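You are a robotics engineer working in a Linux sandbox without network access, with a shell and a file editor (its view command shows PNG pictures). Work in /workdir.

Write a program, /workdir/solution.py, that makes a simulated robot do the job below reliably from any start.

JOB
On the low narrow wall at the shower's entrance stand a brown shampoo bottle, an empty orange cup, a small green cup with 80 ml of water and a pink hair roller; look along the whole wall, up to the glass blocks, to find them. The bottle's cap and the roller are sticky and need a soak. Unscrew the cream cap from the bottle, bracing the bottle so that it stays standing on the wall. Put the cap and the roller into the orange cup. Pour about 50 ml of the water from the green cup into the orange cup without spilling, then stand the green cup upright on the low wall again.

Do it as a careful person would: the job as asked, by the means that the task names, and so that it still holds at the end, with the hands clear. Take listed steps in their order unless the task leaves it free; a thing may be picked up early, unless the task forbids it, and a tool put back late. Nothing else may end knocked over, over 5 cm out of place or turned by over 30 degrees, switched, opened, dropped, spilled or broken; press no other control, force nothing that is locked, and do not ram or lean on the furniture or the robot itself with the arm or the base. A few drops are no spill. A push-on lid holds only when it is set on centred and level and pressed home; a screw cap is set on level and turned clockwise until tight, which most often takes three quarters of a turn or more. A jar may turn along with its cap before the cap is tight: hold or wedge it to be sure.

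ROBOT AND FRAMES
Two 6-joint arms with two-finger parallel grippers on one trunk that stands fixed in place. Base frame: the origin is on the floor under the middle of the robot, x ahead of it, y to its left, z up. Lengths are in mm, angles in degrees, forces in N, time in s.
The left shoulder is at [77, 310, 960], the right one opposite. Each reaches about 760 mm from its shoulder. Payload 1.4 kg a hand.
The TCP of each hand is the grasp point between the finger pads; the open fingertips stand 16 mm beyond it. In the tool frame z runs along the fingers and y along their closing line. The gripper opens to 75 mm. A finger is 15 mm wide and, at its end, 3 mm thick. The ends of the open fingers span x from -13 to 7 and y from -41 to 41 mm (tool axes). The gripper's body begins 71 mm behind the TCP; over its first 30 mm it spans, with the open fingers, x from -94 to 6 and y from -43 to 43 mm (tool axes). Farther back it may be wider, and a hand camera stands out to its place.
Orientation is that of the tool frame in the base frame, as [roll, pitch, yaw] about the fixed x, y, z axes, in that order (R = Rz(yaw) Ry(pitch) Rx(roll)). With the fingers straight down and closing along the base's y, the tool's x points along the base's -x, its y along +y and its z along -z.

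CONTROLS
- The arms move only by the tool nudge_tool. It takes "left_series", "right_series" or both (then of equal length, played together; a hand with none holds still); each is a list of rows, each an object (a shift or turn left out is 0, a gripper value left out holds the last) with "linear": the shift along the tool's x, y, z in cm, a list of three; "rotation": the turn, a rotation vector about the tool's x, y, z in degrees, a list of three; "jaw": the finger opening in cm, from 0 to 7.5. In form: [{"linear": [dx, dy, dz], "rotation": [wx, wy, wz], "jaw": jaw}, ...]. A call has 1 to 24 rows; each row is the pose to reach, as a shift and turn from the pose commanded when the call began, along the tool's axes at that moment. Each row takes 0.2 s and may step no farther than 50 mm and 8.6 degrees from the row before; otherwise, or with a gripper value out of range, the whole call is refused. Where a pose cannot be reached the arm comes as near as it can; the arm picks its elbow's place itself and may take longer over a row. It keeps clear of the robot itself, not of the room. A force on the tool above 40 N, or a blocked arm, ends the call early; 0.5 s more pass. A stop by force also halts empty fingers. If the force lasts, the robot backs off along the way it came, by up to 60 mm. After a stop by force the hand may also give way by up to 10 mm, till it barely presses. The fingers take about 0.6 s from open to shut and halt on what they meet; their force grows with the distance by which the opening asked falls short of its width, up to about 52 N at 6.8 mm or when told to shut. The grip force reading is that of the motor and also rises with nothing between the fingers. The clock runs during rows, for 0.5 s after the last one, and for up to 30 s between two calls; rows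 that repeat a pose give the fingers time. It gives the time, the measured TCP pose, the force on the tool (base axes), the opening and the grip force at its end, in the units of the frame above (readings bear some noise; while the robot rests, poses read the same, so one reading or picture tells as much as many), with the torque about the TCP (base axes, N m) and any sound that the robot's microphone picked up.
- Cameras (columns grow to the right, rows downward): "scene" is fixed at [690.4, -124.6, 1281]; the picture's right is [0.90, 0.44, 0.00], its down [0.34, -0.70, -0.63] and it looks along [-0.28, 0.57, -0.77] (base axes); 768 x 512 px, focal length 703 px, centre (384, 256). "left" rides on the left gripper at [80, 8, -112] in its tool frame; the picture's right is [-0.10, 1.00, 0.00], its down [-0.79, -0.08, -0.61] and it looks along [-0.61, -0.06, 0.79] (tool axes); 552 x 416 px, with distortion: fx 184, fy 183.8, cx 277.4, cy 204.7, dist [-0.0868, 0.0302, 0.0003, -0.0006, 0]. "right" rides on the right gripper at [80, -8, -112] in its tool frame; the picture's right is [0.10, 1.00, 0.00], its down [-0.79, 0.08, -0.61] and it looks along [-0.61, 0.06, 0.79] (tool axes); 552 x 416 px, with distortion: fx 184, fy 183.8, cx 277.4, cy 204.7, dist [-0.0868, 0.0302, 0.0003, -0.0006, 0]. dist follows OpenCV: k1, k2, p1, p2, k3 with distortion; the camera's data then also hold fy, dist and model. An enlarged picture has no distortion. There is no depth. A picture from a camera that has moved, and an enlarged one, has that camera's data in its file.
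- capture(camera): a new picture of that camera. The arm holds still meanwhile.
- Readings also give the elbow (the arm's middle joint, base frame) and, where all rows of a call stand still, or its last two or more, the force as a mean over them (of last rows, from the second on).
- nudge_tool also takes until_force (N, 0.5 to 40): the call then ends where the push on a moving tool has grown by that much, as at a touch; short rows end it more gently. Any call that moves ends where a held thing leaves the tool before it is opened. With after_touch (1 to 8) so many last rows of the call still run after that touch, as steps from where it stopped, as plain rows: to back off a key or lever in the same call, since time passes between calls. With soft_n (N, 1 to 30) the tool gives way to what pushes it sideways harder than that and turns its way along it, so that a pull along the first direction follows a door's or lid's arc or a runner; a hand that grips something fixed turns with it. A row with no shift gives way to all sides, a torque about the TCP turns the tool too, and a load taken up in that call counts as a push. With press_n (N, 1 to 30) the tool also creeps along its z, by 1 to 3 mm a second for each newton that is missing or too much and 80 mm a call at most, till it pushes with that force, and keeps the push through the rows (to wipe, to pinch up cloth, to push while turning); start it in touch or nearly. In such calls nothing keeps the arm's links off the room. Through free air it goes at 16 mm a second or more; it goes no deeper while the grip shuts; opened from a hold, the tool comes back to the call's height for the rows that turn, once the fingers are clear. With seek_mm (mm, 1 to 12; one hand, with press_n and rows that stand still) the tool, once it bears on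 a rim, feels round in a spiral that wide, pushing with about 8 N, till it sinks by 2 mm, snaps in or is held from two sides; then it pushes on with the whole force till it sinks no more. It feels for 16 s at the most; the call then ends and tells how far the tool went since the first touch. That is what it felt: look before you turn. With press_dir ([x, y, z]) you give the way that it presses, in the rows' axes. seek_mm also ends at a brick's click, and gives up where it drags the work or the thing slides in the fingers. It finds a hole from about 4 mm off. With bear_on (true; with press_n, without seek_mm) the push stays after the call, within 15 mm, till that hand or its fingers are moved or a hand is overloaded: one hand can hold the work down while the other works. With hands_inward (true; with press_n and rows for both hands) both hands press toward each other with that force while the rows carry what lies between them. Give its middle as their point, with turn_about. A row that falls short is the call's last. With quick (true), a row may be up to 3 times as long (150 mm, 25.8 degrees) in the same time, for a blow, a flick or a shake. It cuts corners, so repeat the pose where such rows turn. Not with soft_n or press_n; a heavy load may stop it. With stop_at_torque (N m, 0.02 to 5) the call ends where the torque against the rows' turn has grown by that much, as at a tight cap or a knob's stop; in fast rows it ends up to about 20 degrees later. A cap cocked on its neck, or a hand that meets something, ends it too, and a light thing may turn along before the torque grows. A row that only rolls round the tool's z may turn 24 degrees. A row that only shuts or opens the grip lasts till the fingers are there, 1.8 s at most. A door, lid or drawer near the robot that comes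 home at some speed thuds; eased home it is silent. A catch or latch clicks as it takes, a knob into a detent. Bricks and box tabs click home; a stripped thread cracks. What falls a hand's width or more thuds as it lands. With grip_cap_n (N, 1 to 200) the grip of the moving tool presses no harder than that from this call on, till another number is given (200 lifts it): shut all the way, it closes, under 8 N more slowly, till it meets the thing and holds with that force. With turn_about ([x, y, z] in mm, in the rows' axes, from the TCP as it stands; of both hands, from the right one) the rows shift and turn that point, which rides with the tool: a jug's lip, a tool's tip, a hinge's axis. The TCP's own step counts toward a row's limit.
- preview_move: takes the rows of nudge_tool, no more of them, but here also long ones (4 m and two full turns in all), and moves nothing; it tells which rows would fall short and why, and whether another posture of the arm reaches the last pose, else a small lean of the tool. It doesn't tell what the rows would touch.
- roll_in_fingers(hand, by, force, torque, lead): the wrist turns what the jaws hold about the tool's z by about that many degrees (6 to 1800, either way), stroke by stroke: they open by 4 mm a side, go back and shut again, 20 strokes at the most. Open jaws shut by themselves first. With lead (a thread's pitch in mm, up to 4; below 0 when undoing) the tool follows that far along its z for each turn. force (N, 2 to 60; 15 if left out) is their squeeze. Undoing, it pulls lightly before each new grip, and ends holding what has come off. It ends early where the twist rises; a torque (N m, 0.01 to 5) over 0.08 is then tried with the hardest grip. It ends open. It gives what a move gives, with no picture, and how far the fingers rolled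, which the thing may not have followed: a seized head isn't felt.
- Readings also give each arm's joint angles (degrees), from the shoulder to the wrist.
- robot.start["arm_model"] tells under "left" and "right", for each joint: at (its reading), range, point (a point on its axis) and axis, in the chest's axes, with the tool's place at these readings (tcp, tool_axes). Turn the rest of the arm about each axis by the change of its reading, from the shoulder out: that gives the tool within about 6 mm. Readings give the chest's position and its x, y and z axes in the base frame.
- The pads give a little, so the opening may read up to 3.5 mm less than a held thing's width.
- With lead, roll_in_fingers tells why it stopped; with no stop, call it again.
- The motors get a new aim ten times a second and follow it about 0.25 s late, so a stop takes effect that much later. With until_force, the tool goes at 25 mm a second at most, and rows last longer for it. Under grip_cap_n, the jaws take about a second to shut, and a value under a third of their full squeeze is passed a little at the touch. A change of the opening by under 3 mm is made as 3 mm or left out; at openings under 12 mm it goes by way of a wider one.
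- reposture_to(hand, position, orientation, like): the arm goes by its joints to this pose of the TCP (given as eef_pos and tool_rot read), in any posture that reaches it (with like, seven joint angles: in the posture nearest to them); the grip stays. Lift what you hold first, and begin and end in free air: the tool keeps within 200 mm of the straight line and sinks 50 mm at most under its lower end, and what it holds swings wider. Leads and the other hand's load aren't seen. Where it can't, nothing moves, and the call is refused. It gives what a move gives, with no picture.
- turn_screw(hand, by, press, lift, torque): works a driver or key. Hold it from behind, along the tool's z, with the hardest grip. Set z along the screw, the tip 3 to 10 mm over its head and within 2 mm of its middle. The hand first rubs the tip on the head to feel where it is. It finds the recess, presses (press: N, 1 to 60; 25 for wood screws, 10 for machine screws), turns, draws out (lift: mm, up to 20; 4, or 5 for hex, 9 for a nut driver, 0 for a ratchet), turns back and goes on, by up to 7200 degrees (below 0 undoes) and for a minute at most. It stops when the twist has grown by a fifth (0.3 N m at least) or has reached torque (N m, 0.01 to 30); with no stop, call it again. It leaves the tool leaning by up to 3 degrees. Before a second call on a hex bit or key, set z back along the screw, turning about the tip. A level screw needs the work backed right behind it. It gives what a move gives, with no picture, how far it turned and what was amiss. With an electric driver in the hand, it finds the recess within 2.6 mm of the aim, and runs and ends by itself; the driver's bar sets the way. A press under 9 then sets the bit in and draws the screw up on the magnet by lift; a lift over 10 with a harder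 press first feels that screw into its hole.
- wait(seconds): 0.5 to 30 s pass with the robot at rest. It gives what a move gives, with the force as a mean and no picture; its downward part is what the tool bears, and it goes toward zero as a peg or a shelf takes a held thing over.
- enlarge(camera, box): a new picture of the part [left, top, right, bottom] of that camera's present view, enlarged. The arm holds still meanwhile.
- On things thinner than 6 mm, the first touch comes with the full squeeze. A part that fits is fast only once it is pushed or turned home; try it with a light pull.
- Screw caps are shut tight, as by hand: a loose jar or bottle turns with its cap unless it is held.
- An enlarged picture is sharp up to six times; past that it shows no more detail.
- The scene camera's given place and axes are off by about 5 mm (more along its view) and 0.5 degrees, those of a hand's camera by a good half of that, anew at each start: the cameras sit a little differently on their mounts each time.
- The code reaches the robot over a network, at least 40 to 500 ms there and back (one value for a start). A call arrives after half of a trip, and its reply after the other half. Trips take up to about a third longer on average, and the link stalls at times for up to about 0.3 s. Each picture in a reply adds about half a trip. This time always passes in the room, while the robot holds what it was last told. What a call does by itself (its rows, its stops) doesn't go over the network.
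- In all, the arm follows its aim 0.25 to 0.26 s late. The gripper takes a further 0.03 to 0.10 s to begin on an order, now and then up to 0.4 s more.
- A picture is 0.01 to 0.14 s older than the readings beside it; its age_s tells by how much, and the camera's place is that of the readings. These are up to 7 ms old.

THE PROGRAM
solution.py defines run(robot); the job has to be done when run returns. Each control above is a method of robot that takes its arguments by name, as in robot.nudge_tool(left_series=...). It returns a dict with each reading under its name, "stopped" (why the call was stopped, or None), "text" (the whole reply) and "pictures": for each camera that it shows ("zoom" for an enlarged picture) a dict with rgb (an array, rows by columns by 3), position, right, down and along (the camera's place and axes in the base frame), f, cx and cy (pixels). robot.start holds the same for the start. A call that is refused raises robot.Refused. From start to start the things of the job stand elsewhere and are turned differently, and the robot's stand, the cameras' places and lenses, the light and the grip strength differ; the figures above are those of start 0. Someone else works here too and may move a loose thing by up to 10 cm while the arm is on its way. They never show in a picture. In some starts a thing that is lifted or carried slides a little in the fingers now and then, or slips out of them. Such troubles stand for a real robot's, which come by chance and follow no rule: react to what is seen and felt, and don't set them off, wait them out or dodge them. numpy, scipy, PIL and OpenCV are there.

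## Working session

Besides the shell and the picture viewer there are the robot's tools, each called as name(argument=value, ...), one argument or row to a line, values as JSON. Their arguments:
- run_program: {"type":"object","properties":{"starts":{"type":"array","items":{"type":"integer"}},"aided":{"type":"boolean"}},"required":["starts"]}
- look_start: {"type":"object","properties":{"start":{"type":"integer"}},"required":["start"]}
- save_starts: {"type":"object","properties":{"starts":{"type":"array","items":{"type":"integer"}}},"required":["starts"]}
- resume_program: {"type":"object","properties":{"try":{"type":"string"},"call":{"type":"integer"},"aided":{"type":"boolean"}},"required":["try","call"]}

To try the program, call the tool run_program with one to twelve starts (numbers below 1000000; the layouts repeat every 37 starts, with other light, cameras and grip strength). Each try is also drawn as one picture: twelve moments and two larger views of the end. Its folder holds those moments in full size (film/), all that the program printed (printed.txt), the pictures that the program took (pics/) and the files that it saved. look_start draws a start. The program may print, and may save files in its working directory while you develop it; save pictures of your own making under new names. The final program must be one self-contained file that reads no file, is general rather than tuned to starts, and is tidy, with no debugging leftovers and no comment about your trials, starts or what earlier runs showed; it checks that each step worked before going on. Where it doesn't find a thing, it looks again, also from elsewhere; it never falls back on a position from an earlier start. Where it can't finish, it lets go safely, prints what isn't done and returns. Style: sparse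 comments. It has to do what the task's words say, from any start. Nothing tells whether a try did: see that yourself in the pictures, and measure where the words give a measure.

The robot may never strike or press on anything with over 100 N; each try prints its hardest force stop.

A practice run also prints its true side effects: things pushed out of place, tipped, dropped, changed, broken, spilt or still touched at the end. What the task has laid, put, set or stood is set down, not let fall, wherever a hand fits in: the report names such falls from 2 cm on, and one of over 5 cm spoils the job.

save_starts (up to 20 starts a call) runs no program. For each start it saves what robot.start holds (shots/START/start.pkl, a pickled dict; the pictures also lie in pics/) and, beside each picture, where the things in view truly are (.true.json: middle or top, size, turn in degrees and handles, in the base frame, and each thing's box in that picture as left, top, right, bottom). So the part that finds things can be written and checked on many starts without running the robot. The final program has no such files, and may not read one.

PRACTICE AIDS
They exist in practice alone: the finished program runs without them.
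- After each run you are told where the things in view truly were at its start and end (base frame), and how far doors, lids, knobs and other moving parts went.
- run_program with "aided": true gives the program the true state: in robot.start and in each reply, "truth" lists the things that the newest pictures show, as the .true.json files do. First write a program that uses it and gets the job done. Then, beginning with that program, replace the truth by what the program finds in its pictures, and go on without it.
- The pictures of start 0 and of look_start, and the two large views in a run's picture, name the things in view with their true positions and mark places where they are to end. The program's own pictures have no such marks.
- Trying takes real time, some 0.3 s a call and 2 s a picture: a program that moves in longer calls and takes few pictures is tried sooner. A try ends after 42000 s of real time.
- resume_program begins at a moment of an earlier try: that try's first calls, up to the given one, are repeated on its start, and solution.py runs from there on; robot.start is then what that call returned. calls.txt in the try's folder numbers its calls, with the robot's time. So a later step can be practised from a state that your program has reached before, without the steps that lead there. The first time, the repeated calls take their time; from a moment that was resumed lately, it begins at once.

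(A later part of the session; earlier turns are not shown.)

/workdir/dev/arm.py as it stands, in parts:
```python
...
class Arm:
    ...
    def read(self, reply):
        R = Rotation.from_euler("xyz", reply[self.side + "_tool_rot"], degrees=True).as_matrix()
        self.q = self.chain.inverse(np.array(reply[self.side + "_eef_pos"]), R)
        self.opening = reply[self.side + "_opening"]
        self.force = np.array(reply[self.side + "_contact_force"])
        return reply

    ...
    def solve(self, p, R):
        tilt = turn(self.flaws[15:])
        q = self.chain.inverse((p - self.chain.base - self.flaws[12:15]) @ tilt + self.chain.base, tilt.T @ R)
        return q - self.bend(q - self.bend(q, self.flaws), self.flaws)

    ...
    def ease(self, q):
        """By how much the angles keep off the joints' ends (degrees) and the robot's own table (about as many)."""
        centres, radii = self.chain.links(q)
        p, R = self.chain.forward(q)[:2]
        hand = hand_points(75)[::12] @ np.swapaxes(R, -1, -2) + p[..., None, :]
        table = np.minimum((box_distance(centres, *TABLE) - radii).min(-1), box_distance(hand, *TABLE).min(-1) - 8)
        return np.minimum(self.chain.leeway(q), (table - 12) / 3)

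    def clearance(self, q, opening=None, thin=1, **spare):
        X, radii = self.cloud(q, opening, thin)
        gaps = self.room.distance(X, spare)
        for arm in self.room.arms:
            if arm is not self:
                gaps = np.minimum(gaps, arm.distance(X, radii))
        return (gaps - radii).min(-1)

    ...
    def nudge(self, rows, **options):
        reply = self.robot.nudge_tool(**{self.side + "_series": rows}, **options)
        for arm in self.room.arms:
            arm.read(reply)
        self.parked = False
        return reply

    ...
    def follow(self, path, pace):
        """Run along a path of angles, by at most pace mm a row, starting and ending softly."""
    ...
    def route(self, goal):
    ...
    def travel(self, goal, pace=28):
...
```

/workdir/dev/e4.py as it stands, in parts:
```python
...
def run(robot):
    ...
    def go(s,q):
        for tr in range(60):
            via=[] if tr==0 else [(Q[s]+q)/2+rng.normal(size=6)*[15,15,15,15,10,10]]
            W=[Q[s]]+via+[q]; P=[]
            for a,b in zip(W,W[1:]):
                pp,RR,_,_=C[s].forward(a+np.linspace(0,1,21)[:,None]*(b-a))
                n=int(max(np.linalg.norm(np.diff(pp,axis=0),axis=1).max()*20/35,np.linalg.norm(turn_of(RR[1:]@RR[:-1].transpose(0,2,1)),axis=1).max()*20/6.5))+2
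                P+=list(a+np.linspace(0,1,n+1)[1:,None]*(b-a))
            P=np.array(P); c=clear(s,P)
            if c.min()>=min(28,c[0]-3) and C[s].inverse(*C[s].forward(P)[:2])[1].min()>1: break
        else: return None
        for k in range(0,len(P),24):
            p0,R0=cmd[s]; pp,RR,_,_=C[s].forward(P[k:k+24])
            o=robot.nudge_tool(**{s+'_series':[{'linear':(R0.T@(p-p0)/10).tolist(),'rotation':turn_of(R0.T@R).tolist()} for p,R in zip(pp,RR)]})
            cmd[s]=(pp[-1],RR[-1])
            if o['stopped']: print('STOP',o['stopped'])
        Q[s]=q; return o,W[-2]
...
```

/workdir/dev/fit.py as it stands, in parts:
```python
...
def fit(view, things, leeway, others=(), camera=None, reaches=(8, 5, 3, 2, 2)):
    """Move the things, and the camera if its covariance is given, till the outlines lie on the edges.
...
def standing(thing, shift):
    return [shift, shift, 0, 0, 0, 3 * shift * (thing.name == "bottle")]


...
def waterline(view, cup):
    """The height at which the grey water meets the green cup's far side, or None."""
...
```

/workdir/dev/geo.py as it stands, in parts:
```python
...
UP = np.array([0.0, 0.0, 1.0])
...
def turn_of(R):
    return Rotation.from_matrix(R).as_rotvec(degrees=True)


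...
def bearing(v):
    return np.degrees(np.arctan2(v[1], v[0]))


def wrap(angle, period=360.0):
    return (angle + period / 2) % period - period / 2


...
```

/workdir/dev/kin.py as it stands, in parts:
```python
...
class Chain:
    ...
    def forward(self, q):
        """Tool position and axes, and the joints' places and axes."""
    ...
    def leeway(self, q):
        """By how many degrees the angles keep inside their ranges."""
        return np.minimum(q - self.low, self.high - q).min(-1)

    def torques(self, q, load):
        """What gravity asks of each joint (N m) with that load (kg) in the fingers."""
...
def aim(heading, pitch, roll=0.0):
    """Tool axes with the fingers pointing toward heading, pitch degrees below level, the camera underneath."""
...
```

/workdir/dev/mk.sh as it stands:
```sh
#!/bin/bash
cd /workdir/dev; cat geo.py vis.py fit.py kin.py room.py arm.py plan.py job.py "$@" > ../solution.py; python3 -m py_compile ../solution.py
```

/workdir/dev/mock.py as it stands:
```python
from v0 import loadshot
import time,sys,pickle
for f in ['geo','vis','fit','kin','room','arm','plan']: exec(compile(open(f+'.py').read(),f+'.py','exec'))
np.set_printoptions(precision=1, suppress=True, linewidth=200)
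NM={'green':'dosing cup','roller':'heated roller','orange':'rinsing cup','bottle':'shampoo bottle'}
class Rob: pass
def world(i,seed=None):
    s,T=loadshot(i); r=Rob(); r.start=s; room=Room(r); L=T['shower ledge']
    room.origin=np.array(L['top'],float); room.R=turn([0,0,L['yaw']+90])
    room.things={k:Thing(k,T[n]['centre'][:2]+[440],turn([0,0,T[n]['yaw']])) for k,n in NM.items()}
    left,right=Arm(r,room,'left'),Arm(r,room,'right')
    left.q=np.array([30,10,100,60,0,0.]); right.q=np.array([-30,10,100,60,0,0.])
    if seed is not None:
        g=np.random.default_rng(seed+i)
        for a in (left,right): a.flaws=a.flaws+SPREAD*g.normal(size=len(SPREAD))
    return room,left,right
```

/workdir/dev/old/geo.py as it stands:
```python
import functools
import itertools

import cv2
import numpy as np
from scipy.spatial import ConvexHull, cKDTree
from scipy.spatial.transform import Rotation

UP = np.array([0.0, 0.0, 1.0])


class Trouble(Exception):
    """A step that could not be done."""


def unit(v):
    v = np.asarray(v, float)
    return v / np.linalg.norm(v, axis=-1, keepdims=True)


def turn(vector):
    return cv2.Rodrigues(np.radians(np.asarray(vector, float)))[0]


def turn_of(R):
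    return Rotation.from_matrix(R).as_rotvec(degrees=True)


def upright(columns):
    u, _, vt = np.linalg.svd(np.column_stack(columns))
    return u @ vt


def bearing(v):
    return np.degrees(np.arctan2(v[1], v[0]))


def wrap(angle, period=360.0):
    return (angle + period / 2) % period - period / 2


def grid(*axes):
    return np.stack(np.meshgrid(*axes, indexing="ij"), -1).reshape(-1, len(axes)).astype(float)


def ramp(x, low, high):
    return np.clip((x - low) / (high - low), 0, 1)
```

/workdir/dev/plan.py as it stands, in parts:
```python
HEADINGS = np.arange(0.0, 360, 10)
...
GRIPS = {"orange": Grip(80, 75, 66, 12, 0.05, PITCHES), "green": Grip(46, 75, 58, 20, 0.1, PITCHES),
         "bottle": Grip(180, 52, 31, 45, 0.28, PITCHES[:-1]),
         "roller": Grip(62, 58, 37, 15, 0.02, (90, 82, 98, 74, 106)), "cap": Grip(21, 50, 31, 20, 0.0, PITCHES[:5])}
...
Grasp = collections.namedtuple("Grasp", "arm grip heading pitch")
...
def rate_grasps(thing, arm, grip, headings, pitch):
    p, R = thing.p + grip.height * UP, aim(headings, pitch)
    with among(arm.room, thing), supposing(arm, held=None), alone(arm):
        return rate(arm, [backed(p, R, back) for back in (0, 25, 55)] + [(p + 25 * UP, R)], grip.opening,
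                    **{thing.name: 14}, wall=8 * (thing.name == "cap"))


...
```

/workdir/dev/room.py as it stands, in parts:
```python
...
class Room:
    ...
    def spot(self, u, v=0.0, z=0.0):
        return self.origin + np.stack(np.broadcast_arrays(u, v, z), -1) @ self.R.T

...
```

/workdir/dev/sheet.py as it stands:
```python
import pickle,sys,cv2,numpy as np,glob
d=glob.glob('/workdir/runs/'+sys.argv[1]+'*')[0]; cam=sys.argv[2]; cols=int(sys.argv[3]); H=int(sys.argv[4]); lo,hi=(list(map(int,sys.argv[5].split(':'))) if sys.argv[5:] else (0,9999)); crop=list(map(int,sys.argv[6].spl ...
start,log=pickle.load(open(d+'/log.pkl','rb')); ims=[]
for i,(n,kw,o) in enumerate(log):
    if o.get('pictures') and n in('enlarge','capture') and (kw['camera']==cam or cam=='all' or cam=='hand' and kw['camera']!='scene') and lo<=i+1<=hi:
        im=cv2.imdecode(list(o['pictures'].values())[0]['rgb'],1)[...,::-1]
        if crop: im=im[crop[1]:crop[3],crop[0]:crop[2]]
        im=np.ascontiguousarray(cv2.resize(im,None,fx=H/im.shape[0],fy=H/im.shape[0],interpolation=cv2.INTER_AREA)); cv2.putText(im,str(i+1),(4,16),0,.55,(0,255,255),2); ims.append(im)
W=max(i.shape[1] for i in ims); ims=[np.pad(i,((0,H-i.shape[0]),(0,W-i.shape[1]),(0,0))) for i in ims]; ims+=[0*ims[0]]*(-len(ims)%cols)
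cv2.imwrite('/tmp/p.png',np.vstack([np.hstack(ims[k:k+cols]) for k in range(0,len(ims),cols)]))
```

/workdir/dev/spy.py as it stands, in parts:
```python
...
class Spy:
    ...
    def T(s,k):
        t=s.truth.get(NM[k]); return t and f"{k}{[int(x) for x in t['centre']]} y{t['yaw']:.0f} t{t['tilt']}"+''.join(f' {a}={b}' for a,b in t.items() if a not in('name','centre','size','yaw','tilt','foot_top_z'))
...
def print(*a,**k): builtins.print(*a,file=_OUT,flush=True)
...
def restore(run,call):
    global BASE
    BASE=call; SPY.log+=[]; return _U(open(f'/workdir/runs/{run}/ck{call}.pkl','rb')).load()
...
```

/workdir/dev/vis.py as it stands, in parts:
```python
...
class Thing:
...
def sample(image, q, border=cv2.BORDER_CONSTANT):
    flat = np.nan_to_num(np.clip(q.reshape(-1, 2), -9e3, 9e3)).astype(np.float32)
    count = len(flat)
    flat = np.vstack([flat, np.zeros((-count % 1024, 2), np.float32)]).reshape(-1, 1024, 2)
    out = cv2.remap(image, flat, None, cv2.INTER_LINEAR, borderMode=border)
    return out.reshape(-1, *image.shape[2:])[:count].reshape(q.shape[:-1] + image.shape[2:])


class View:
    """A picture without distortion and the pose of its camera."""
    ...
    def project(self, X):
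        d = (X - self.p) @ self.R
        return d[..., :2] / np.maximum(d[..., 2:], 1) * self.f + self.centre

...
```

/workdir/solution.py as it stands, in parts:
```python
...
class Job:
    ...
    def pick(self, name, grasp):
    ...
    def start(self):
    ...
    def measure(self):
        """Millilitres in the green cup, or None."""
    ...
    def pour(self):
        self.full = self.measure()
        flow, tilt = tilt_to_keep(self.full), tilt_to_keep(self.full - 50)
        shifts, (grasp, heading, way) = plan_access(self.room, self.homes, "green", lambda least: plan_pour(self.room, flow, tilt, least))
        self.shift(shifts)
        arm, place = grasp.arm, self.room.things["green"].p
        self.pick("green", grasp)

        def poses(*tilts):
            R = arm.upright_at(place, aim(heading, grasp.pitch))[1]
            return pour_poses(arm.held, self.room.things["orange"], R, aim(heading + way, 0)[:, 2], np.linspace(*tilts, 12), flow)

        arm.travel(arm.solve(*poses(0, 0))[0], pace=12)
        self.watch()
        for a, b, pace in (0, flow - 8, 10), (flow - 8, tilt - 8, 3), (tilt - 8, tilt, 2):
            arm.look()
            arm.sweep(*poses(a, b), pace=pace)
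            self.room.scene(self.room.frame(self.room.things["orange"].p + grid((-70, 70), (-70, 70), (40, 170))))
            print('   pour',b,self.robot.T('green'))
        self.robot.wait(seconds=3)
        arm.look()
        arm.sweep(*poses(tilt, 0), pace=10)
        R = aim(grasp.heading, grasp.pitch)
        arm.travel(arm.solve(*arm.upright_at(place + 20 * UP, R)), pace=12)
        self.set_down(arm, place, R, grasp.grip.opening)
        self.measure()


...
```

View /tmp/p.png

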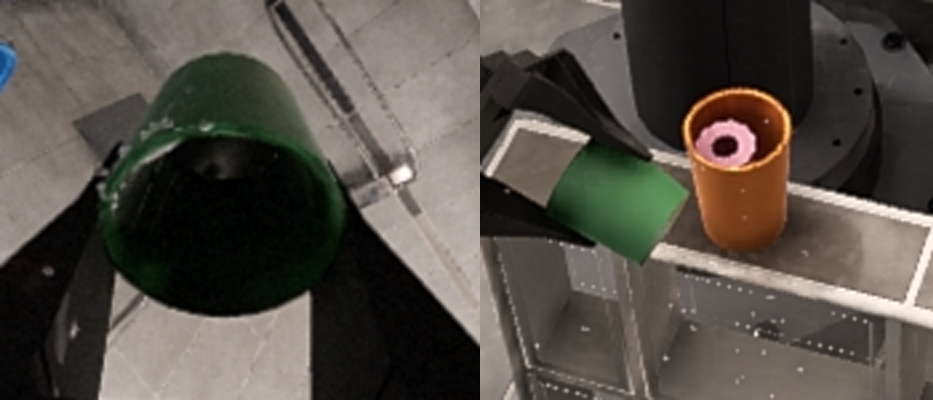

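```bash
cd /workdir/dev; cat > exp.txt <<'E'
heading,way,inset=70,180,17
first=27
shift=[50,-50,0]
calls=[[33,40,47,49]+[49]*14+[42,35,28,27]]
E
./mk.sh spy.py e10.py
```

```text
(no output)
```

resume_program(
  try="015_start16",
  call=335,
  aided=true,
)

```text
start 16: the program ran to its end; ended at 602 s after 30 calls; force stops 0; side effects: spilled 16 ml or g; something was spilt; picture: runs/022_start16/film.png
truly, at the start (base frame, mm): shampoo bottle middle [544.0, 48.0, 521.0], turned -102.0 degrees; shampoo bottle cap middle [544.0, 48.0, 615.0], turned -102.0 degrees; rinsing cup middle [361.0, -131.0, 488.0], turned 38.0 degrees; heated roller middle [318.0, -198.0, 470.0], turned -44.0 degrees; dosing cup middle [482.0, -31.0, 470.0], turned 39.0 degrees; shower ledge top [410.0, -84.0, 440.0], turned -45.0 degrees
truly, at the end (base frame, mm): shampoo bottle middle [533.0, 37.0, 521.0], turned -107.0 degrees; shampoo bottle cap middle [355.0, -124.0, 456.0], turned 3.0 degrees; rinsing cup middle [359.0, -132.0, 488.0], turned 44.0 degrees; heated roller middle [361.0, -139.0, 497.0], turned -38.0 degrees; dosing cup middle [451.0, -66.0, 470.0], turned 1.0 degrees; shower ledge top [410.0, -84.0, 440.0], turned -45.0 degrees
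53.886814137767956
```

```bash
cd /workdir/dev; grep level ../runs/022_start16/trace.txt; cat > e11.py <<'E'
@spied
def run(robot):
    job=restore('015_start16',335); arm=job.right; room=job.room; cup=room.things['orange']
    C=[]; tilts=np.linspace(0,102,22)
    for h,way,p in itertools.product(HEADINGS,range(0,360,30),([480,-330,640],[420,-330,720],[520,-250,720],[560,-330,800],[400,-400,620])):
        R=Rotation.from_rotvec(tilts[:, None] * np.cross(UP, aim(h+way,0)[:,2]), degrees=True).as_matrix()@aim(h,90); p=np.tile(p,(22,1))
        q=arm.solve(p,R)
        if np.abs(np.diff(q,axis=0)).max()<25: C.append((arm.ease(q).min(),h,way,p[0],0,p,R))
    C.sort(key=lambda c:-c[0])
    for c in C:
        if arm.clearance(arm.solve(*c[-2:])).min()>15 and arm.route(arm.solve(*c[-2:])[0]) is not None: break
    print(c[:5]); p,R=c[-2:]
    arm.travel(arm.solve(p,R)[0],pace=12); arm.follow(arm.solve(p,R),40); robot.wait(seconds=8); print(robot.T('green')); robot.enlarge(camera='right',box=[180,130,375,277]); robot.capture(camera='scene')
E
./mk.sh spy.py e11.py
```

```text
   level 29.881206361631374 53.886814137767956 Match(share=0.8818181818181818, hits=97, total=110)
```

resume_program(
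  try="015_start16",
  call=335,
  aided=true,
)

```text
start 16: the program ran to its end; ended at 581 s after 10 calls; force stops 0; side effects: dosing cup tipped; spilled 62 ml or g; dosing cup is still touched; something was spilt; picture: runs/023_start16/film.png
truly, at the start (base frame, mm): shampoo bottle middle [544.0, 48.0, 521.0], turned -102.0 degrees; shampoo bottle cap middle [544.0, 48.0, 615.0], turned -102.0 degrees; rinsing cup middle [361.0, -131.0, 488.0], turned 38.0 degrees; heated roller middle [318.0, -198.0, 470.0], turned -44.0 degrees; dosing cup middle [482.0, -31.0, 470.0], turned 39.0 degrees; shower ledge top [410.0, -84.0, 440.0], turned -45.0 degrees
truly, at the end (base frame, mm): shampoo bottle middle [533.0, 37.0, 521.0], turned -107.0 degrees; rinsing cup middle [359.0, -132.0, 488.0], turned 44.0 degrees; heated roller middle [361.0, -139.0, 497.0], turned -38.0 degrees; dosing cup middle [587.0, -332.0, 801.0], turned 121.0 degrees; shower ledge top [410.0, -84.0, 440.0], turned -45.0 degrees; washing machine soap drawer middle [369.0, -715.0, 770.0], slid to 0.0 (shut 0.0, open 200.0)
truly, parts that move: washing machine soap drawer slides from 0 (shut) to 200 (open) mm: 0 at the start, 0 to 0 on the way, 0 at the end
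```

```bash
cd /workdir/dev; cut -c1-250 ../runs/023_start16/trace.txt; python3 sheet.py 023 all 2 450
```

```text
(np.float64(-18.599278324603347), np.float64(310.0), 270, array([ 560, -330,  800]), 0)
[6 568s cpu0.2] r travel q [-6. 81. 14. 85. -1. 42.] err [-0.12, -3.78, 7.26, -3.21, -0.4, 0.16]
  !! 7 nudge_tool None ['right hand out of reach, approached as far as the arm can: row 19 (row 19: joint 4 at its end (1 is at the shoulder); short by 3.0 mm and 4.0 degrees)']
green[587, -332, 801] y121 t94
```

View /tmp/p.png

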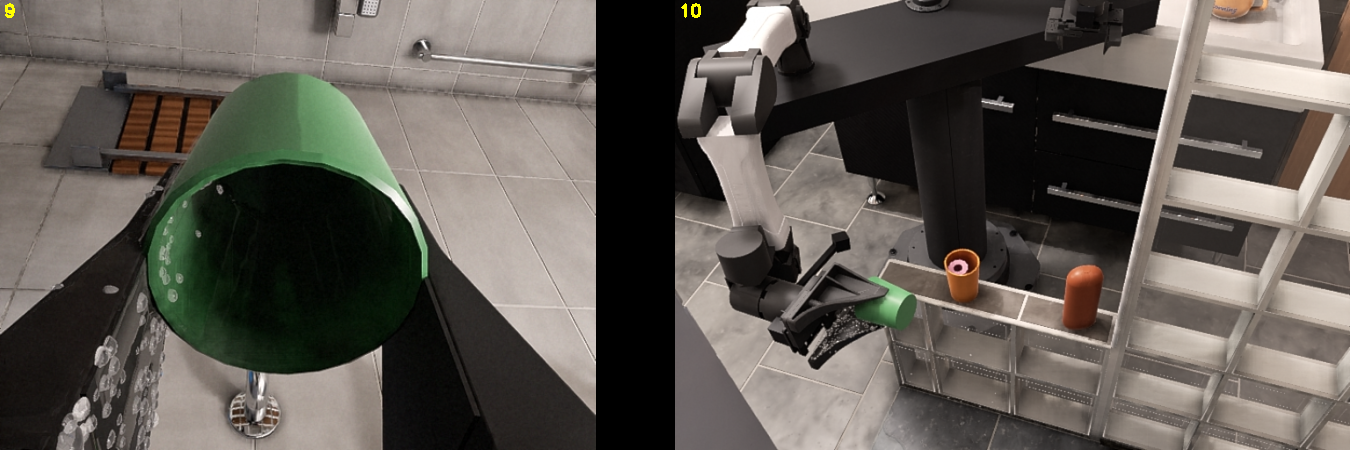

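```bash
cd /workdir/dev; cat > e12.py <<'E'
@spied
def run(robot):
    job=Job(robot); job.start(); room=job.room
    builtins.print('full',job.measure())
    g=room.things['green']; grip=GRIPS['green']; tilts=np.linspace(0,92,20); C=[]
    for arm,pitch in itertools.product(job.arms,(90,70,110,50,130)):
        m=rate_grasps(g,arm,grip,HEADINGS,pitch)
        if m.max()<4: continue
        for h,way,u,v,z in itertools.product(HEADINGS[::2],(0,180),(-200,-100),(-120,120),(150,250)):
            R=Rotation.from_rotvec(tilts[:, None] * np.cross(UP, aim(h+way,0)[:,2]), degrees=True).as_matrix()@aim(h,pitch); p=np.tile(room.spot(u,v,z),(20,1))
            q=arm.solve(p,R)
            if np.abs(np.diff(q,axis=0)).max()<15 and arm.chain.leeway(q).min()>5: C.append((arm.ease(q).min()-abs(wrap(h-HEADINGS[m.argmax()]))/20,Grasp(arm,grip,HEADINGS[m.argmax()],pitch),p,R))
    C.sort(key=lambda c:-c[0])
    for _,grasp,p,R in C:
        if grasp.arm.clearance(grasp.arm.solve(p,R)).min()>25: break
    arm=grasp.arm; job.pick('green',grasp)
    arm.travel(arm.solve(p,R)[0],pace=12); arm.follow(arm.solve(p,R),40); robot.wait(seconds=6); builtins.print(robot.T('green'))
E
./mk.sh spy.py e12.py
```

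```text
(no output)
```

run_program(
  starts=[3,8,21],
  aided=true,
)

```text
start 3: the program ran to its end; ended at 108 s after 58 calls; force stops 0; side effects: dosing cup tipped; spilled 62 ml or g; dosing cup is still touched; something was spilt; picture: runs/024_start3/film.png
truly, at the start (base frame, mm): shampoo bottle middle [345.0, 421.0, 521.0], turned 70.0 degrees; shampoo bottle cap middle [345.0, 421.0, 615.0], turned 70.0 degrees; rinsing cup middle [346.0, 88.0, 488.0], turned -92.0 degrees; heated roller middle [350.0, 9.0, 470.0], turned 0.0 degrees; dosing cup middle [334.0, 241.0, 470.0], turned 86.0 degrees; shower ledge top [350.0, 230.0, 440.0], turned 0.0 degrees
truly, at the end (base frame, mm): shampoo bottle middle [345.0, 421.0, 521.0], turned 70.0 degrees; shampoo bottle cap middle [345.0, 421.0, 615.0], turned 70.0 degrees; rinsing cup middle [346.0, 88.0, 488.0], turned -92.0 degrees; heated roller middle [350.0, 9.0, 470.0], turned 0.0 degrees; dosing cup middle [481.0, 138.0, 679.0], turned 130.0 degrees; shower ledge top [350.0, 230.0, 440.0], turned 0.0 degrees
full 75.86759015570206
green[481, 138, 679] y130 t90

start 8: the program ran to its end; ended at 47 s after 27 calls; force stops 0; side effects: none; picture: runs/024_start8/film.png
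truly, at the start (base frame, mm): shampoo bottle middle [351.0, 337.0, 521.0], turned 143.0 degrees; shampoo bottle cap middle [351.0, 337.0, 615.0], turned 143.0 degrees; rinsing cup middle [344.0, 157.0, 488.0], turned -66.0 degrees; heated roller middle [351.0, 62.0, 470.0], turned -4.0 degrees; dosing cup middle [350.0, 245.0, 470.0], turned 0.0 degrees; shower ledge top [350.0, 180.0, 440.0], turned 0.0 degrees
truly, at the end (base frame, mm): shampoo bottle middle [351.0, 337.0, 521.0], turned 143.0 degrees; shampoo bottle cap middle [351.0, 337.0, 615.0], turned 143.0 degrees; rinsing cup middle [344.0, 157.0, 488.0], turned -66.0 degrees; heated roller middle [351.0, 62.0, 470.0], turned -4.0 degrees; dosing cup middle [350.0, 245.0, 470.0], turned 0.0 degrees; shower ledge top [350.0, 180.0, 440.0], turned 0.0 degrees
full 74.73284687940794
Traceback (most recent call last):
  File "solution.py", line 1684, in run
    try: body(SPY)
         ~~~~^^^^^
  File "solution.py", line 1722, in run
    arm=grasp.arm; job.pick('green',grasp)
        ^^^^^
UnboundLocalError: cannot access local variable 'grasp' where it is not associated with a value

start 21: the program ran to its end; ended at 112 s after 54 calls; force stops 0; side effects: dosing cup tipped; spilled 62 ml or g; dosing cup is still touched; something was spilt; picture: runs/024_start21/film.png
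truly, at the start (base frame, mm): shampoo bottle middle [345.0, 282.0, 521.0], turned -122.0 degrees; shampoo bottle cap middle [345.0, 282.0, 615.0], turned -122.0 degrees; rinsing cup middle [350.0, 84.0, 488.0], turned 0.0 degrees; heated roller middle [365.0, 12.0, 470.0], turned 44.0 degrees; dosing cup middle [355.0, 180.0, 470.0], turned -111.0 degrees; shower ledge top [350.0, 130.0, 440.0], turned 0.0 degrees
truly, at the end (base frame, mm): shampoo bottle middle [345.0, 282.0, 521.0], turned -122.0 degrees; shampoo bottle cap middle [345.0, 282.0, 615.0], turned -122.0 degrees; rinsing cup middle [350.0, 84.0, 488.0], turned 0.0 degrees; heated roller middle [365.0, 12.0, 470.0], turned 44.0 degrees; dosing cup middle [480.0, 36.0, 690.0], turned -41.0 degrees; shower ledge top [350.0, 130.0, 440.0], turned 0.0 degrees
full 73.60190013929588
green[480, 36, 690] y-41 t91
```

```bash
cd /workdir/dev; cat > e13.py <<'E'
@spied
def run(robot):
    job=restore('015_start16',335); arm=job.right; room=job.room
    home=np.array([470,-300,680.]); C=[]; tilts=np.linspace(0,88,20)
    for h,way,p in itertools.product(HEADINGS,(0,180),([480,-330,640],[450,-200,640],[500,-200,600],[520,-250,720],[400,-400,620],[400,-300,560])):
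        R=Rotation.from_rotvec(tilts[:, None] * np.cross(UP, aim(h+way,0)[:,2]), degrees=True).as_matrix()@aim(h,90); p=np.tile(p,(20,1))
        q=arm.solve(p,R)
        if np.abs(np.diff(q,axis=0)).max()<25 and arm.clearance(q[::4]).min()>15: C.append((arm.ease(q).min(),h,way,p[0],0,p,R))
    C.sort(key=lambda c:-c[0]); c=C[0]; print(c[:5]); p,R=c[-2:]; Q=arm.solve(p,R)
    W=np.array([600,-230,700.]),aim(c[1],90); qw=arm.solve(*W); print(qw,arm.ease(qw),arm.clearance(qw))
    def raw(qs):
        (p0,R0),(P,T)=arm.order,arm.chain.forward(np.array(qs))[:2]
        arm.nudge([{"linear": ((p - p0) @ R0 / 10).tolist(), "rotation": turn_of(R0.T @ R).tolist()} for p, R in zip(P,T)]); arm.order=P[-1],T[-1]
    def weigh():
        arm.travel(qw,pace=12); out=[]
        for k in range(12):
            d=np.array([1.5,3,-3,2.5,2,2])*(-1)**k*[1,1,(-1)**(k//2),1,1,1]
            raw([qw+d*s for s in np.r_[np.linspace(0,1,6),np.linspace(1,0,14)]])
            o=arm.read(robot.wait(seconds=4)); out.append(np.r_[qw-arm.q,o['right_contact_force'],o['right_ft_torque']])
        print(o['text']); return np.array(out)
    a=weigh(); arm.travel(Q[0],pace=12); arm.follow(Q,40); robot.wait(seconds=6); print(robot.T('green')); arm.follow(Q[::-1],40); b=weigh()
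    np.set_printoptions(precision=3); print(a,'\n',b); builtins.print((a-b).mean(0),(a-b).std(0)/12**.5,arm.chain.torques(qw,1)-arm.chain.torques(qw,0))
    pickle.dump((a,b,qw,arm.chain.forward(qw)),open('w.pkl','wb'))
E
./mk.sh spy.py e13.py
```

```text
(no output)
```

resume_program(
  try="015_start16",
  call=335,
  aided=true,
)

```text
start 16: the program ran to its end; ended at 819 s after 61 calls; force stops 0; side effects: spilled 62 ml or g; dosing cup is still touched; something was spilt; picture: runs/025_start16/film.png
truly, at the start (base frame, mm): shampoo bottle middle [544.0, 48.0, 521.0], turned -102.0 degrees; shampoo bottle cap middle [544.0, 48.0, 615.0], turned -102.0 degrees; rinsing cup middle [361.0, -131.0, 488.0], turned 38.0 degrees; heated roller middle [318.0, -198.0, 470.0], turned -44.0 degrees; dosing cup middle [482.0, -31.0, 470.0], turned 39.0 degrees; shower ledge top [410.0, -84.0, 440.0], turned -45.0 degrees
truly, at the end (base frame, mm): shampoo bottle middle [533.0, 37.0, 521.0], turned -107.0 degrees; rinsing cup middle [359.0, -132.0, 488.0], turned 44.0 degrees; heated roller middle [361.0, -139.0, 497.0], turned -38.0 degrees; dosing cup middle [569.0, -236.0, 714.0], turned -179.0 degrees; shower ledge top [410.0, -84.0, 440.0], turned -45.0 degrees
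[ 0.028 -0.281  0.048 -0.074  0.065 -0.108 -0.117  0.042 -0.825 -0.024 -0.006  0.007] [0.01  0.206 0.525 0.301 0.031 0.052 0.688 0.165 0.356 0.011 0.013 0.008] [ 0.     4.788  2.201 -0.272 -0.332  0.003]
```

```bash
cd /workdir/dev; cut -c1-200 ../runs/025_start16/trace.txt | grep -v "^left\|^chest"
```

```text
(np.float64(7.452462269333054), np.float64(310.0), 180, array([ 520, -250,  720]), 0)
[ 4.  92.2 13.6 74.5 -0.4 52.6] -12.223353750147085 208.74854010571414
[7 573s cpu0.2] r travel q [ 4. 92. 14. 75. -0. 53.] err [-0.03, -3.29, 7.16, -3.7, -0.56, -0.05]
t: 683.3
right_eef_pos: [562.4, -234.3, 699.7]
right_tool_rot: [-178.9, 0.4, 131.4]
right_contact_force: [-3.4, -0.7, -1.2]
right_mean force: [-2.21, -0.66, -0.17]
right_ft_torque: [-0.02, -0.01, 0.03]
right_opening: 55.2
right_grasp_force: 16.6
right_joint angles: [3.8, 89.0, 0.0, 20.4, 71.2, 91.0, 52.5]
right_elbow: [343.0, -281.1, 965.0]
[32 686s cpu0.0] r travel q [ 2. 68. 59. 53. -0. 51.] err [0.03, 2.8, -5.49, 2.32, 0.12, 0.4]
green[537, -255, 724] y-139 t91
[37 708s cpu0.0] r travel q [ 4. 92. 14. 75. -0. 53.] err [0.11, -3.28, 6.83, -3.44, 0.36, 0.48]
t: 818.8
right_eef_pos: [567.0, -233.7, 706.4]
right_tool_rot: [-179.7, 1.0, 131.5]
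right_contact_force: [-3.0, -1.0, 2.0]
right_mean force: [-2.93, -0.61, 1.58]
right_ft_torque: [0.0, -0.03, -0.02]
right_opening: 52.9
right_grasp_force: 16.4
right_joint angles: [3.8, 89.1, 0.0, 18.4, 72.1, 90.9, 52.3]
right_elbow: [343.1, -281.0, 964.1]
[[-0.259  2.223 -6.158  3.025 -0.261 -0.526 -0.7    0.7   -1.3    0.04   0.05  -0.02 ]
 [ 0.166  3.238 -6.971  3.572  0.564  0.087 -1.5   -1.9   -0.7   -0.04   0.01   0.   ]
 [-0.269  3.04  -8.181  4.15  -0.203 -0.636 -0.2    0.8   -1.7    0.    -0.06  -0.01 ]
 [ 0.137  2.815 -6.185  3.011  0.468  0.259 -2.2   -0.2   -0.7   -0.01  -0.03   0.04 ]
 [-0.228  2.083 -6.563  3.33  -0.08  -0.497  2.9    0.4   -2.1    0.01   0.02  -0.01 ]
 [ 0.115  3.643 -8.553  4.531  0.607  0.134  1.9   -0.4   -2.7   -0.04   0.     0.05 ]
 [-0.24   1.163 -4.994  2.321 -0.057 -0.405  0.7    1.    -2.5   -0.03   0.03  -0.05 ]
 [ 0.116  3.598 -8.     4.185  0.487  0.338 -1.1   -0.1   -0.5   -0.08   0.03   0.03 ]
 [-0.245  1.708 -3.774  1.857 -0.16  -0.417 -0.2    0.8    0.    -0.01  -0.03  -0.02 ]
 [ 0.088  3.549 -8.819  4.514  0.772  0.202 -1.     0.    -0.9   -0.05  -0.05   0.06 ]
 [-0.263  1.744 -4.393  2.141 -0.056 -0.135  1.3    0.1   -1.3    0.02   0.06  -0.04 ]
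 [ 0.141  3.131 -6.704  3.194  0.607  0.161 -3.4   -0.7   -1.2   -0.02  -0.01   0.03 ]] 
 [[ -0.277   1.559  -4.917   2.429  -0.115  -0.246   2.5     0.9    -2.      0.01    0.02   -0.06 ]
 [  0.048   3.294  -7.329   3.598   0.53    0.369  -1.5    -0.7    -0.9    -0.07    0.02    0.02 ]
 [ -0.318   3.62   -9.189   4.958  -0.357  -0.287   3.6     0.3    -2.      0.09    0.03   -0.06 ]
 [  0.104   4.701 -10.2     5.5     0.443   0.227  -1.1    -0.5    -0.1    -0.02    0.01    0.04 ]
 [ -0.224   2.883  -8.01    4.017  -0.358  -0.388  -0.2     0.9    -1.1     0.02    0.01   -0.03 ]
 [  0.119   3.468  -5.965   3.123   0.593   0.448  -1.4    -0.8     0.2    -0.01    0.03    0.07 ]
 [ -0.267   2.187  -6.705   3.229  -0.093  -0.234   0.      0.5    -1.8     0.05   -0.04   -0.02 ]
 [  0.068   3.583  -7.586   3.924   0.504   0.19    2.2    -0.3    -0.7    -0.01    0.01    0.01 ]
 [ -0.225   0.845  -2.381   0.987  -0.277  -0.294   0.6     1.3    -0.2     0.01    0.03   -0.03 ]
 [  0.098   3.577  -6.609   3.374   0.558   0.224  -2.2    -1.      1.1    -0.04   -0.01    0.06 ]
 [ -0.317   2.213  -5.399   2.756  -0.119  -0.389  -1.6     0.4    -0.2     0.05    0.01    0.   ]
 [  0.109   3.382  -5.582   2.823   0.595   0.238  -3.     -1.      2.      0.     -0.03   -0.02 ]]
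```

```bash
cd /workdir/dev; python3 - <<'E'
s=open('e13.py').read()
s=s.replace("np.array([600,-230,700.])","np.array([520,-250,620.])").replace("o['right_contact_force']","o['right_mean force']").replace("range(12)","range(16)").replace("12**.5","16**.5").replace("*[1,1,(-1)**(k//2),1,1,1]","")
open('e13.py','w').write(s)
E
./mk.sh spy.py e13.py
```

```text
(no output)
```

resume_program(
  try="015_start16",
  call=335,
  aided=true,
)

```text
start 16: the program ran to its end; ended at 884 s after 75 calls; force stops 0; side effects: spilled 62 ml or g; dosing cup is still touched; something was spilt; picture: runs/026_start16/film.png
truly, at the start (base frame, mm): shampoo bottle middle [544.0, 48.0, 521.0], turned -102.0 degrees; shampoo bottle cap middle [544.0, 48.0, 615.0], turned -102.0 degrees; rinsing cup middle [361.0, -131.0, 488.0], turned 38.0 degrees; heated roller middle [318.0, -198.0, 470.0], turned -44.0 degrees; dosing cup middle [482.0, -31.0, 470.0], turned 39.0 degrees; shower ledge top [410.0, -84.0, 440.0], turned -45.0 degrees
truly, at the end (base frame, mm): shampoo bottle middle [533.0, 37.0, 521.0], turned -107.0 degrees; rinsing cup middle [359.0, -132.0, 488.0], turned 44.0 degrees; heated roller middle [361.0, -139.0, 497.0], turned -38.0 degrees; dosing cup middle [528.0, -252.0, 642.0], turned -178.0 degrees; shower ledge top [410.0, -84.0, 440.0], turned -45.0 degrees
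[ 0.002 -0.188 -0.053  0.06   0.065 -0.099  0.114  0.002 -0.644  0.004 -0.005 -0.005] [0.016 0.073 0.114 0.092 0.037 0.039 0.617 0.031 0.209 0.004 0.009 0.009] [ 0.     4.392  1.823 -0.282 -0.323  0.003]
```

```bash
cd /workdir/dev; cut -c1-200 ../runs/026_start16/trace.txt | grep -v "^left\|^chest"
```

```text
(np.float64(7.452462269333054), np.float64(310.0), 180, array([ 520, -250,  720]), 0)
[ 2.3 82.9 52.6 44.8 -0.4 50.9] 22.54836038847812 151.25153267987073
[6 567s cpu0.2] r travel q [ 2. 83. 53. 45. -0. 51.] err [-0.05, 0.12, -0.44, 0.16, -0.43, 0.13]
t: 714.3
right_eef_pos: [526.4, -251.1, 621.2]
right_tool_rot: [-179.3, 0.7, 131.4]
right_contact_force: [-1.1, 0.5, 0.3]
right_mean force: [-0.93, -0.41, 0.18]
right_ft_torque: [-0.06, 0.0, 0.04]
right_opening: 52.2
right_grasp_force: 17.0
right_joint angles: [2.2, 82.5, 0.0, 53.0, 44.7, 91.0, 50.8]
right_elbow: [342.0, -289.0, 995.1]
[39 718s cpu0.1] r travel q [ 2. 68. 59. 53. -0. 51.] err [0.03, 0.53, -0.16, 0.46, 0.04, 0.3]
green[524, -237, 725] y-135 t95
[43 737s cpu0.0] r travel q [ 2. 83. 53. 45. -0. 51.] err [0.02, 0.38, -0.77, 0.23, 0.07, -0.41]
t: 884.0
right_eef_pos: [528.7, -251.2, 624.0]
right_tool_rot: [-179.7, 1.2, 131.6]
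right_contact_force: [-0.5, 0.3, 1.1]
right_mean force: [-0.65, -0.55, 0.96]
right_ft_torque: [-0.07, -0.01, 0.0]
right_opening: 51.5
right_grasp_force: 16.8
right_joint angles: [2.2, 81.7, 0.0, 53.8, 43.9, 91.2, 50.6]
right_elbow: [341.0, -289.1, 998.1]
[[-0.306 -1.289 -0.077  0.094 -0.086 -0.273  5.7    0.61  -4.63   0.02   0.02  -0.06 ]
 [ 0.135  0.779 -0.96   0.529  0.8    0.159 -3.26  -0.57   1.23  -0.07   0.02   0.04 ]
 [-0.174 -0.89  -0.888  0.803 -0.198 -0.341  5.52   0.62  -4.2    0.02   0.02  -0.03 ]
 [ 0.101  0.738 -0.76   0.447  0.737  0.127 -2.22  -0.43   1.06  -0.05   0.     0.06 ]
 [-0.307 -1.311 -0.081 -0.1   -0.048 -0.572  4.7    0.69  -4.39   0.04   0.02  -0.07 ]
 [ 0.163  0.674 -0.99   0.566  0.364  0.189 -6.05  -0.65   1.85  -0.05  -0.02   0.04 ]
 [-0.355 -1.045 -0.566  0.417 -0.155 -0.522  5.63   0.77  -4.55   0.07   0.03  -0.05 ]
 [ 0.028  0.548 -0.533 -0.013  0.693  0.049 -6.67  -0.69   2.01  -0.06  -0.07   0.06 ]
 [-0.236 -1.546  0.29  -0.219 -0.18  -0.298  5.04   0.6   -4.34   0.03   0.    -0.01 ]
 [ 0.047  0.629 -0.866  0.663  0.737  0.173 -0.07  -0.43   0.16  -0.03   0.     0.01 ]
 [-0.249 -1.081 -0.431  0.318 -0.152 -0.415  4.39   0.55  -4.23   0.03   0.04  -0.02 ]
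 [ 0.071  0.509 -0.559  0.27   0.645  0.095 -2.26  -0.51   0.85  -0.07   0.05   0.   ]
 [-0.217 -1.283 -0.301  0.249 -0.17  -0.482  2.52   0.69  -3.64   0.01  -0.01  -0.02 ]
 [ 0.033  0.753 -0.893  0.428  0.722  0.257 -2.54  -0.63   0.84  -0.06   0.01   0.01 ]
 [-0.283 -1.162 -0.522  0.271 -0.107 -0.448  0.94   0.46  -3.17   0.01   0.    -0.07 ]
 [ 0.13   0.474 -0.553  0.238  0.567  0.154 -0.93  -0.41   0.18  -0.06   0.     0.04 ]] 
 [[-0.369 -1.149  0.046 -0.091 -0.148 -0.235  5.92   0.74  -3.92   0.01   0.03  -0.02 ]
 [ 0.05   0.517 -0.309  0.097  0.581  0.475 -5.48  -0.63   1.87  -0.07   0.01   0.04 ]
 [-0.235 -0.935 -0.349  0.168 -0.215 -0.401  5.61   0.81  -3.78   0.03  -0.01  -0.05 ]
 [ 0.08   0.656 -0.343  0.153  0.315  0.008 -3.58  -0.22   1.91  -0.06   0.01  -0.01 ]
 [-0.305 -0.867 -0.511  0.387 -0.058 -0.374  5.43   0.65  -3.77   0.03   0.04  -0.04 ]
 [ 0.052  0.899 -0.736  0.281  0.595  0.379 -4.41  -0.67   1.81  -0.06   0.     0.06 ]
 [-0.196 -1.088 -0.133 -0.02  -0.37  -0.358  4.58   0.74  -3.49   0.03   0.03  -0.05 ]
 [ 0.047  0.319  0.077 -0.093  0.582  0.372 -1.55  -0.64   0.82  -0.04   0.03   0.08 ]
 [-0.187 -0.851 -0.616  0.429 -0.274 -0.252  6.23   0.59  -3.92   0.02   0.01  -0.03 ]
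 [ 0.109  0.91  -0.839  0.374  0.595  0.436 -4.01  -0.53   2.04  -0.04   0.     0.04 ]
 [-0.261 -0.667 -0.797  0.475 -0.052 -0.131 -0.6    0.29  -1.61   0.06  -0.01  -0.03 ]
 [ 0.107  0.535 -0.375  0.139  0.582  0.133 -0.67  -0.5    0.75  -0.07   0.     0.04 ]
 [-0.256 -0.691 -0.683  0.397 -0.202 -0.523  5.55   0.59  -3.73  -0.02   0.06  -0.06 ]
 [ 0.065  1.005 -1.084  0.582  0.674  0.092 -5.08  -0.66   2.13  -0.06   0.     0.03 ]
 [-0.248 -1.188 -0.081 -0.066 -0.171 -0.513  1.32   0.63  -2.74   0.03   0.     0.01 ]
 [ 0.096  1.108 -1.114  0.794  0.7    0.327 -0.65  -0.55   0.96  -0.07  -0.01   0.   ]]
```

```bash
cd /workdir/dev; python3 - <<'E'
import pickle,numpy as np
a,b,q,f=pickle.load(open('../runs/026_start16/w.pkl','rb'))
D=np.vstack([a,b]); full=np.r_[np.ones(16),np.zeros(16)]; d=np.tile([1,-1],16)
X=np.c_[full,np.ones(32),d,D[:,6]*(d>0),D[:,6]*(d<0)]
c,res,*_=np.linalg.lstsq(X,D[:,8],rcond=None); s=np.sqrt(res/27)*np.sqrt(np.linalg.inv(X.T@X)[0,0]); print(c,s,'grams',c[0]/9.81e-3,s/9.81e-3)
E
```

```text
[-0.61091282 -0.71353658 -1.42781514 -0.30609039 -0.28178931] [0.06659715] grams -62.27449750768391 [6.78870014]
```

```bash
cd /workdir/dev; python3 - <<'E'
s=open('e13.py').read()
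s=s.replace("np.array([520,-250,620.])","np.array([470,-260,600.])").replace("range(16)","range(60)").replace("16**.5","60**.5").replace("seconds=4","seconds=3").replace("[1.5,3,-3,2.5,2,2]","[1.5,3,3,2.5,2,2]").replace("print(a,'\\n',b); ","")
open('e13.py','w').write(s)
E
./mk.sh spy.py e13.py
```

```text
(no output)
```

resume_program(
  try="015_start16",
  call=335,
  aided=true,
)

```text
start 16: the program ran to its end; ended at 1573 s after 251 calls; force stops 0; side effects: spilled 62 ml or g; dosing cup is still touched; something was spilt; picture: runs/027_start16/film.png
truly, at the start (base frame, mm): shampoo bottle middle [544.0, 48.0, 521.0], turned -102.0 degrees; shampoo bottle cap middle [544.0, 48.0, 615.0], turned -102.0 degrees; rinsing cup middle [361.0, -131.0, 488.0], turned 38.0 degrees; heated roller middle [318.0, -198.0, 470.0], turned -44.0 degrees; dosing cup middle [482.0, -31.0, 470.0], turned 39.0 degrees; shower ledge top [410.0, -84.0, 440.0], turned -45.0 degrees
truly, at the end (base frame, mm): shampoo bottle middle [533.0, 37.0, 521.0], turned -107.0 degrees; rinsing cup middle [359.0, -132.0, 488.0], turned 44.0 degrees; heated roller middle [361.0, -139.0, 497.0], turned -38.0 degrees; dosing cup middle [477.0, -260.0, 624.0], turned -179.0 degrees; shower ledge top [410.0, -84.0, 440.0], turned -45.0 degrees
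[-0.008 -0.165 -0.03   0.15   0.058  0.036  0.209 -0.032 -0.663 -0.003  0.002  0.006] [0.012 0.022 0.034 0.043 0.019 0.026 0.215 0.023 0.081 0.004 0.005 0.004] [ 0.     3.893  1.386 -0.289 -0.317  0.004]
```

```bash
cd /workdir/dev; python3 - <<'E'
import pickle,numpy as np
a,b,q,f=pickle.load(open('../runs/027_start16/w.pkl','rb')); n=60
D=np.vstack([a,b]); full=np.r_[np.ones(n),np.zeros(n)]; d=np.tile([1,-1],n)
X=np.c_[full,np.ones(2*n),d,D[:,6]*(d>0),D[:,6]*(d<0)]
c,res,*_=np.linalg.lstsq(X,D[:,8],rcond=None); s=np.sqrt(res/(2*n-5))*np.sqrt(np.linalg.inv(X.T@X)[0,0]); print(c,s,'grams',c[0]/9.81e-3,s/9.81e-3)
print(a[::2].mean(0)-b[::2].mean(0),a[1::2].mean(0)-b[1::2].mean(0))
E
```

```text
[-0.58921594 -0.73272563 -1.80053758 -0.34830938 -0.31895971] [0.03063219] grams -60.06278677498916 [3.12254773]
[-1.77243671e-02 -2.05926800e-01  3.62960899e-02  1.41809672e-01
  5.08945407e-02  4.50966486e-02  5.08000000e-01 -3.33333333e-02
 -8.27000000e-01 -1.33333333e-03  3.33333333e-04  7.66666667e-03] [ 0.00205579 -0.12404859 -0.09572654  0.15801511  0.06551092  0.02760939
 -0.09       -0.03       -0.49966667 -0.005       0.00333333  0.00366667]
```

```bash
cd /workdir/dev; cat > exp.txt <<'E'
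heading,way,inset=70,180,17
first=27
calls=[[33,40,47,54,61,67,70]+[70]*9+[64,57,50,43,36,29,27]]
E
./mk.sh spy.py e10.py
```

```text
(no output)
```

resume_program(
  try="015_start16",
  call=335,
  aided=true,
)

```text
start 16: the program ran to its end; ended at 604 s after 30 calls; force stops 0; side effects: none; picture: runs/028_start16/film.png
truly, at the start (base frame, mm): shampoo bottle middle [544.0, 48.0, 521.0], turned -102.0 degrees; shampoo bottle cap middle [544.0, 48.0, 615.0], turned -102.0 degrees; rinsing cup middle [361.0, -131.0, 488.0], turned 38.0 degrees; heated roller middle [318.0, -198.0, 470.0], turned -44.0 degrees; dosing cup middle [482.0, -31.0, 470.0], turned 39.0 degrees; shower ledge top [410.0, -84.0, 440.0], turned -45.0 degrees
truly, at the end (base frame, mm): shampoo bottle middle [533.0, 37.0, 521.0], turned -107.0 degrees; rinsing cup middle [360.0, -132.0, 488.0], turned 44.0 degrees; heated roller middle [362.0, -140.0, 497.0], turned -47.0 degrees; dosing cup middle [448.0, -66.0, 470.0], turned 1.0 degrees; shower ledge top [410.0, -84.0, 440.0], turned -45.0 degrees
23.656493351583045
```

```bash
cd /workdir/dev; grep -E "level|green\[|!!" ../runs/028_start16/trace.txt | cut -c1-150; python3 sheet.py 028 scene 2 500 28:99; python3 - <<'E'
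from mock import *
start,log=pickle.load(open('../runs/028_start16/log.pkl','rb'))
P=dict(log[-1][2]['pictures']['zoom']); P['rgb']=cv2.imdecode(P['rgb'],1); v=View(P)
cup=Thing('green',[440,-68,440]); m,_=fit(v,[cup],[standing(cup,20)],reaches=(12,8,5,3,2,1,1)); print(waterline(v,cup))
h=np.arange(0,24,1.); away=aim(bearing(cup.p-v.p)+np.arange(-20,21,5),0)[...,2]
X=cup.p+h[:,None,None]*UP+(23.3+.09*h)[:,None,None]*away; s=np.median(sample(v.hsv,v.project(X)),1)
print(' '.join(f'{a:.0f}:{c[1]:.2f}/{c[2]:.0f}' for a,c in zip(h,s)))
E
```

```text
8 562.1 green[382, -82, 561] y-57 t24
   level 14.758876059709793 23.656493351583045 Match(share=0.8363636363636363, hits=92, total=110)
14.872483544531553
0:0.16/66 1:0.15/66 2:0.15/66 3:0.15/66 4:0.15/66 5:0.15/66 6:0.15/65 7:0.13/66 8:0.13/68 9:0.12/71 10:0.12/69 11:0.10/75 12:0.10/78 13:0.10/69 14:0.13/71 15:0.50/34 16:0.72/29 17:0.72/30 18:0.72/30 19:0.71/31 20:0.71/31 21:0.71/31 22:0.71/31 23:0.71/33
```

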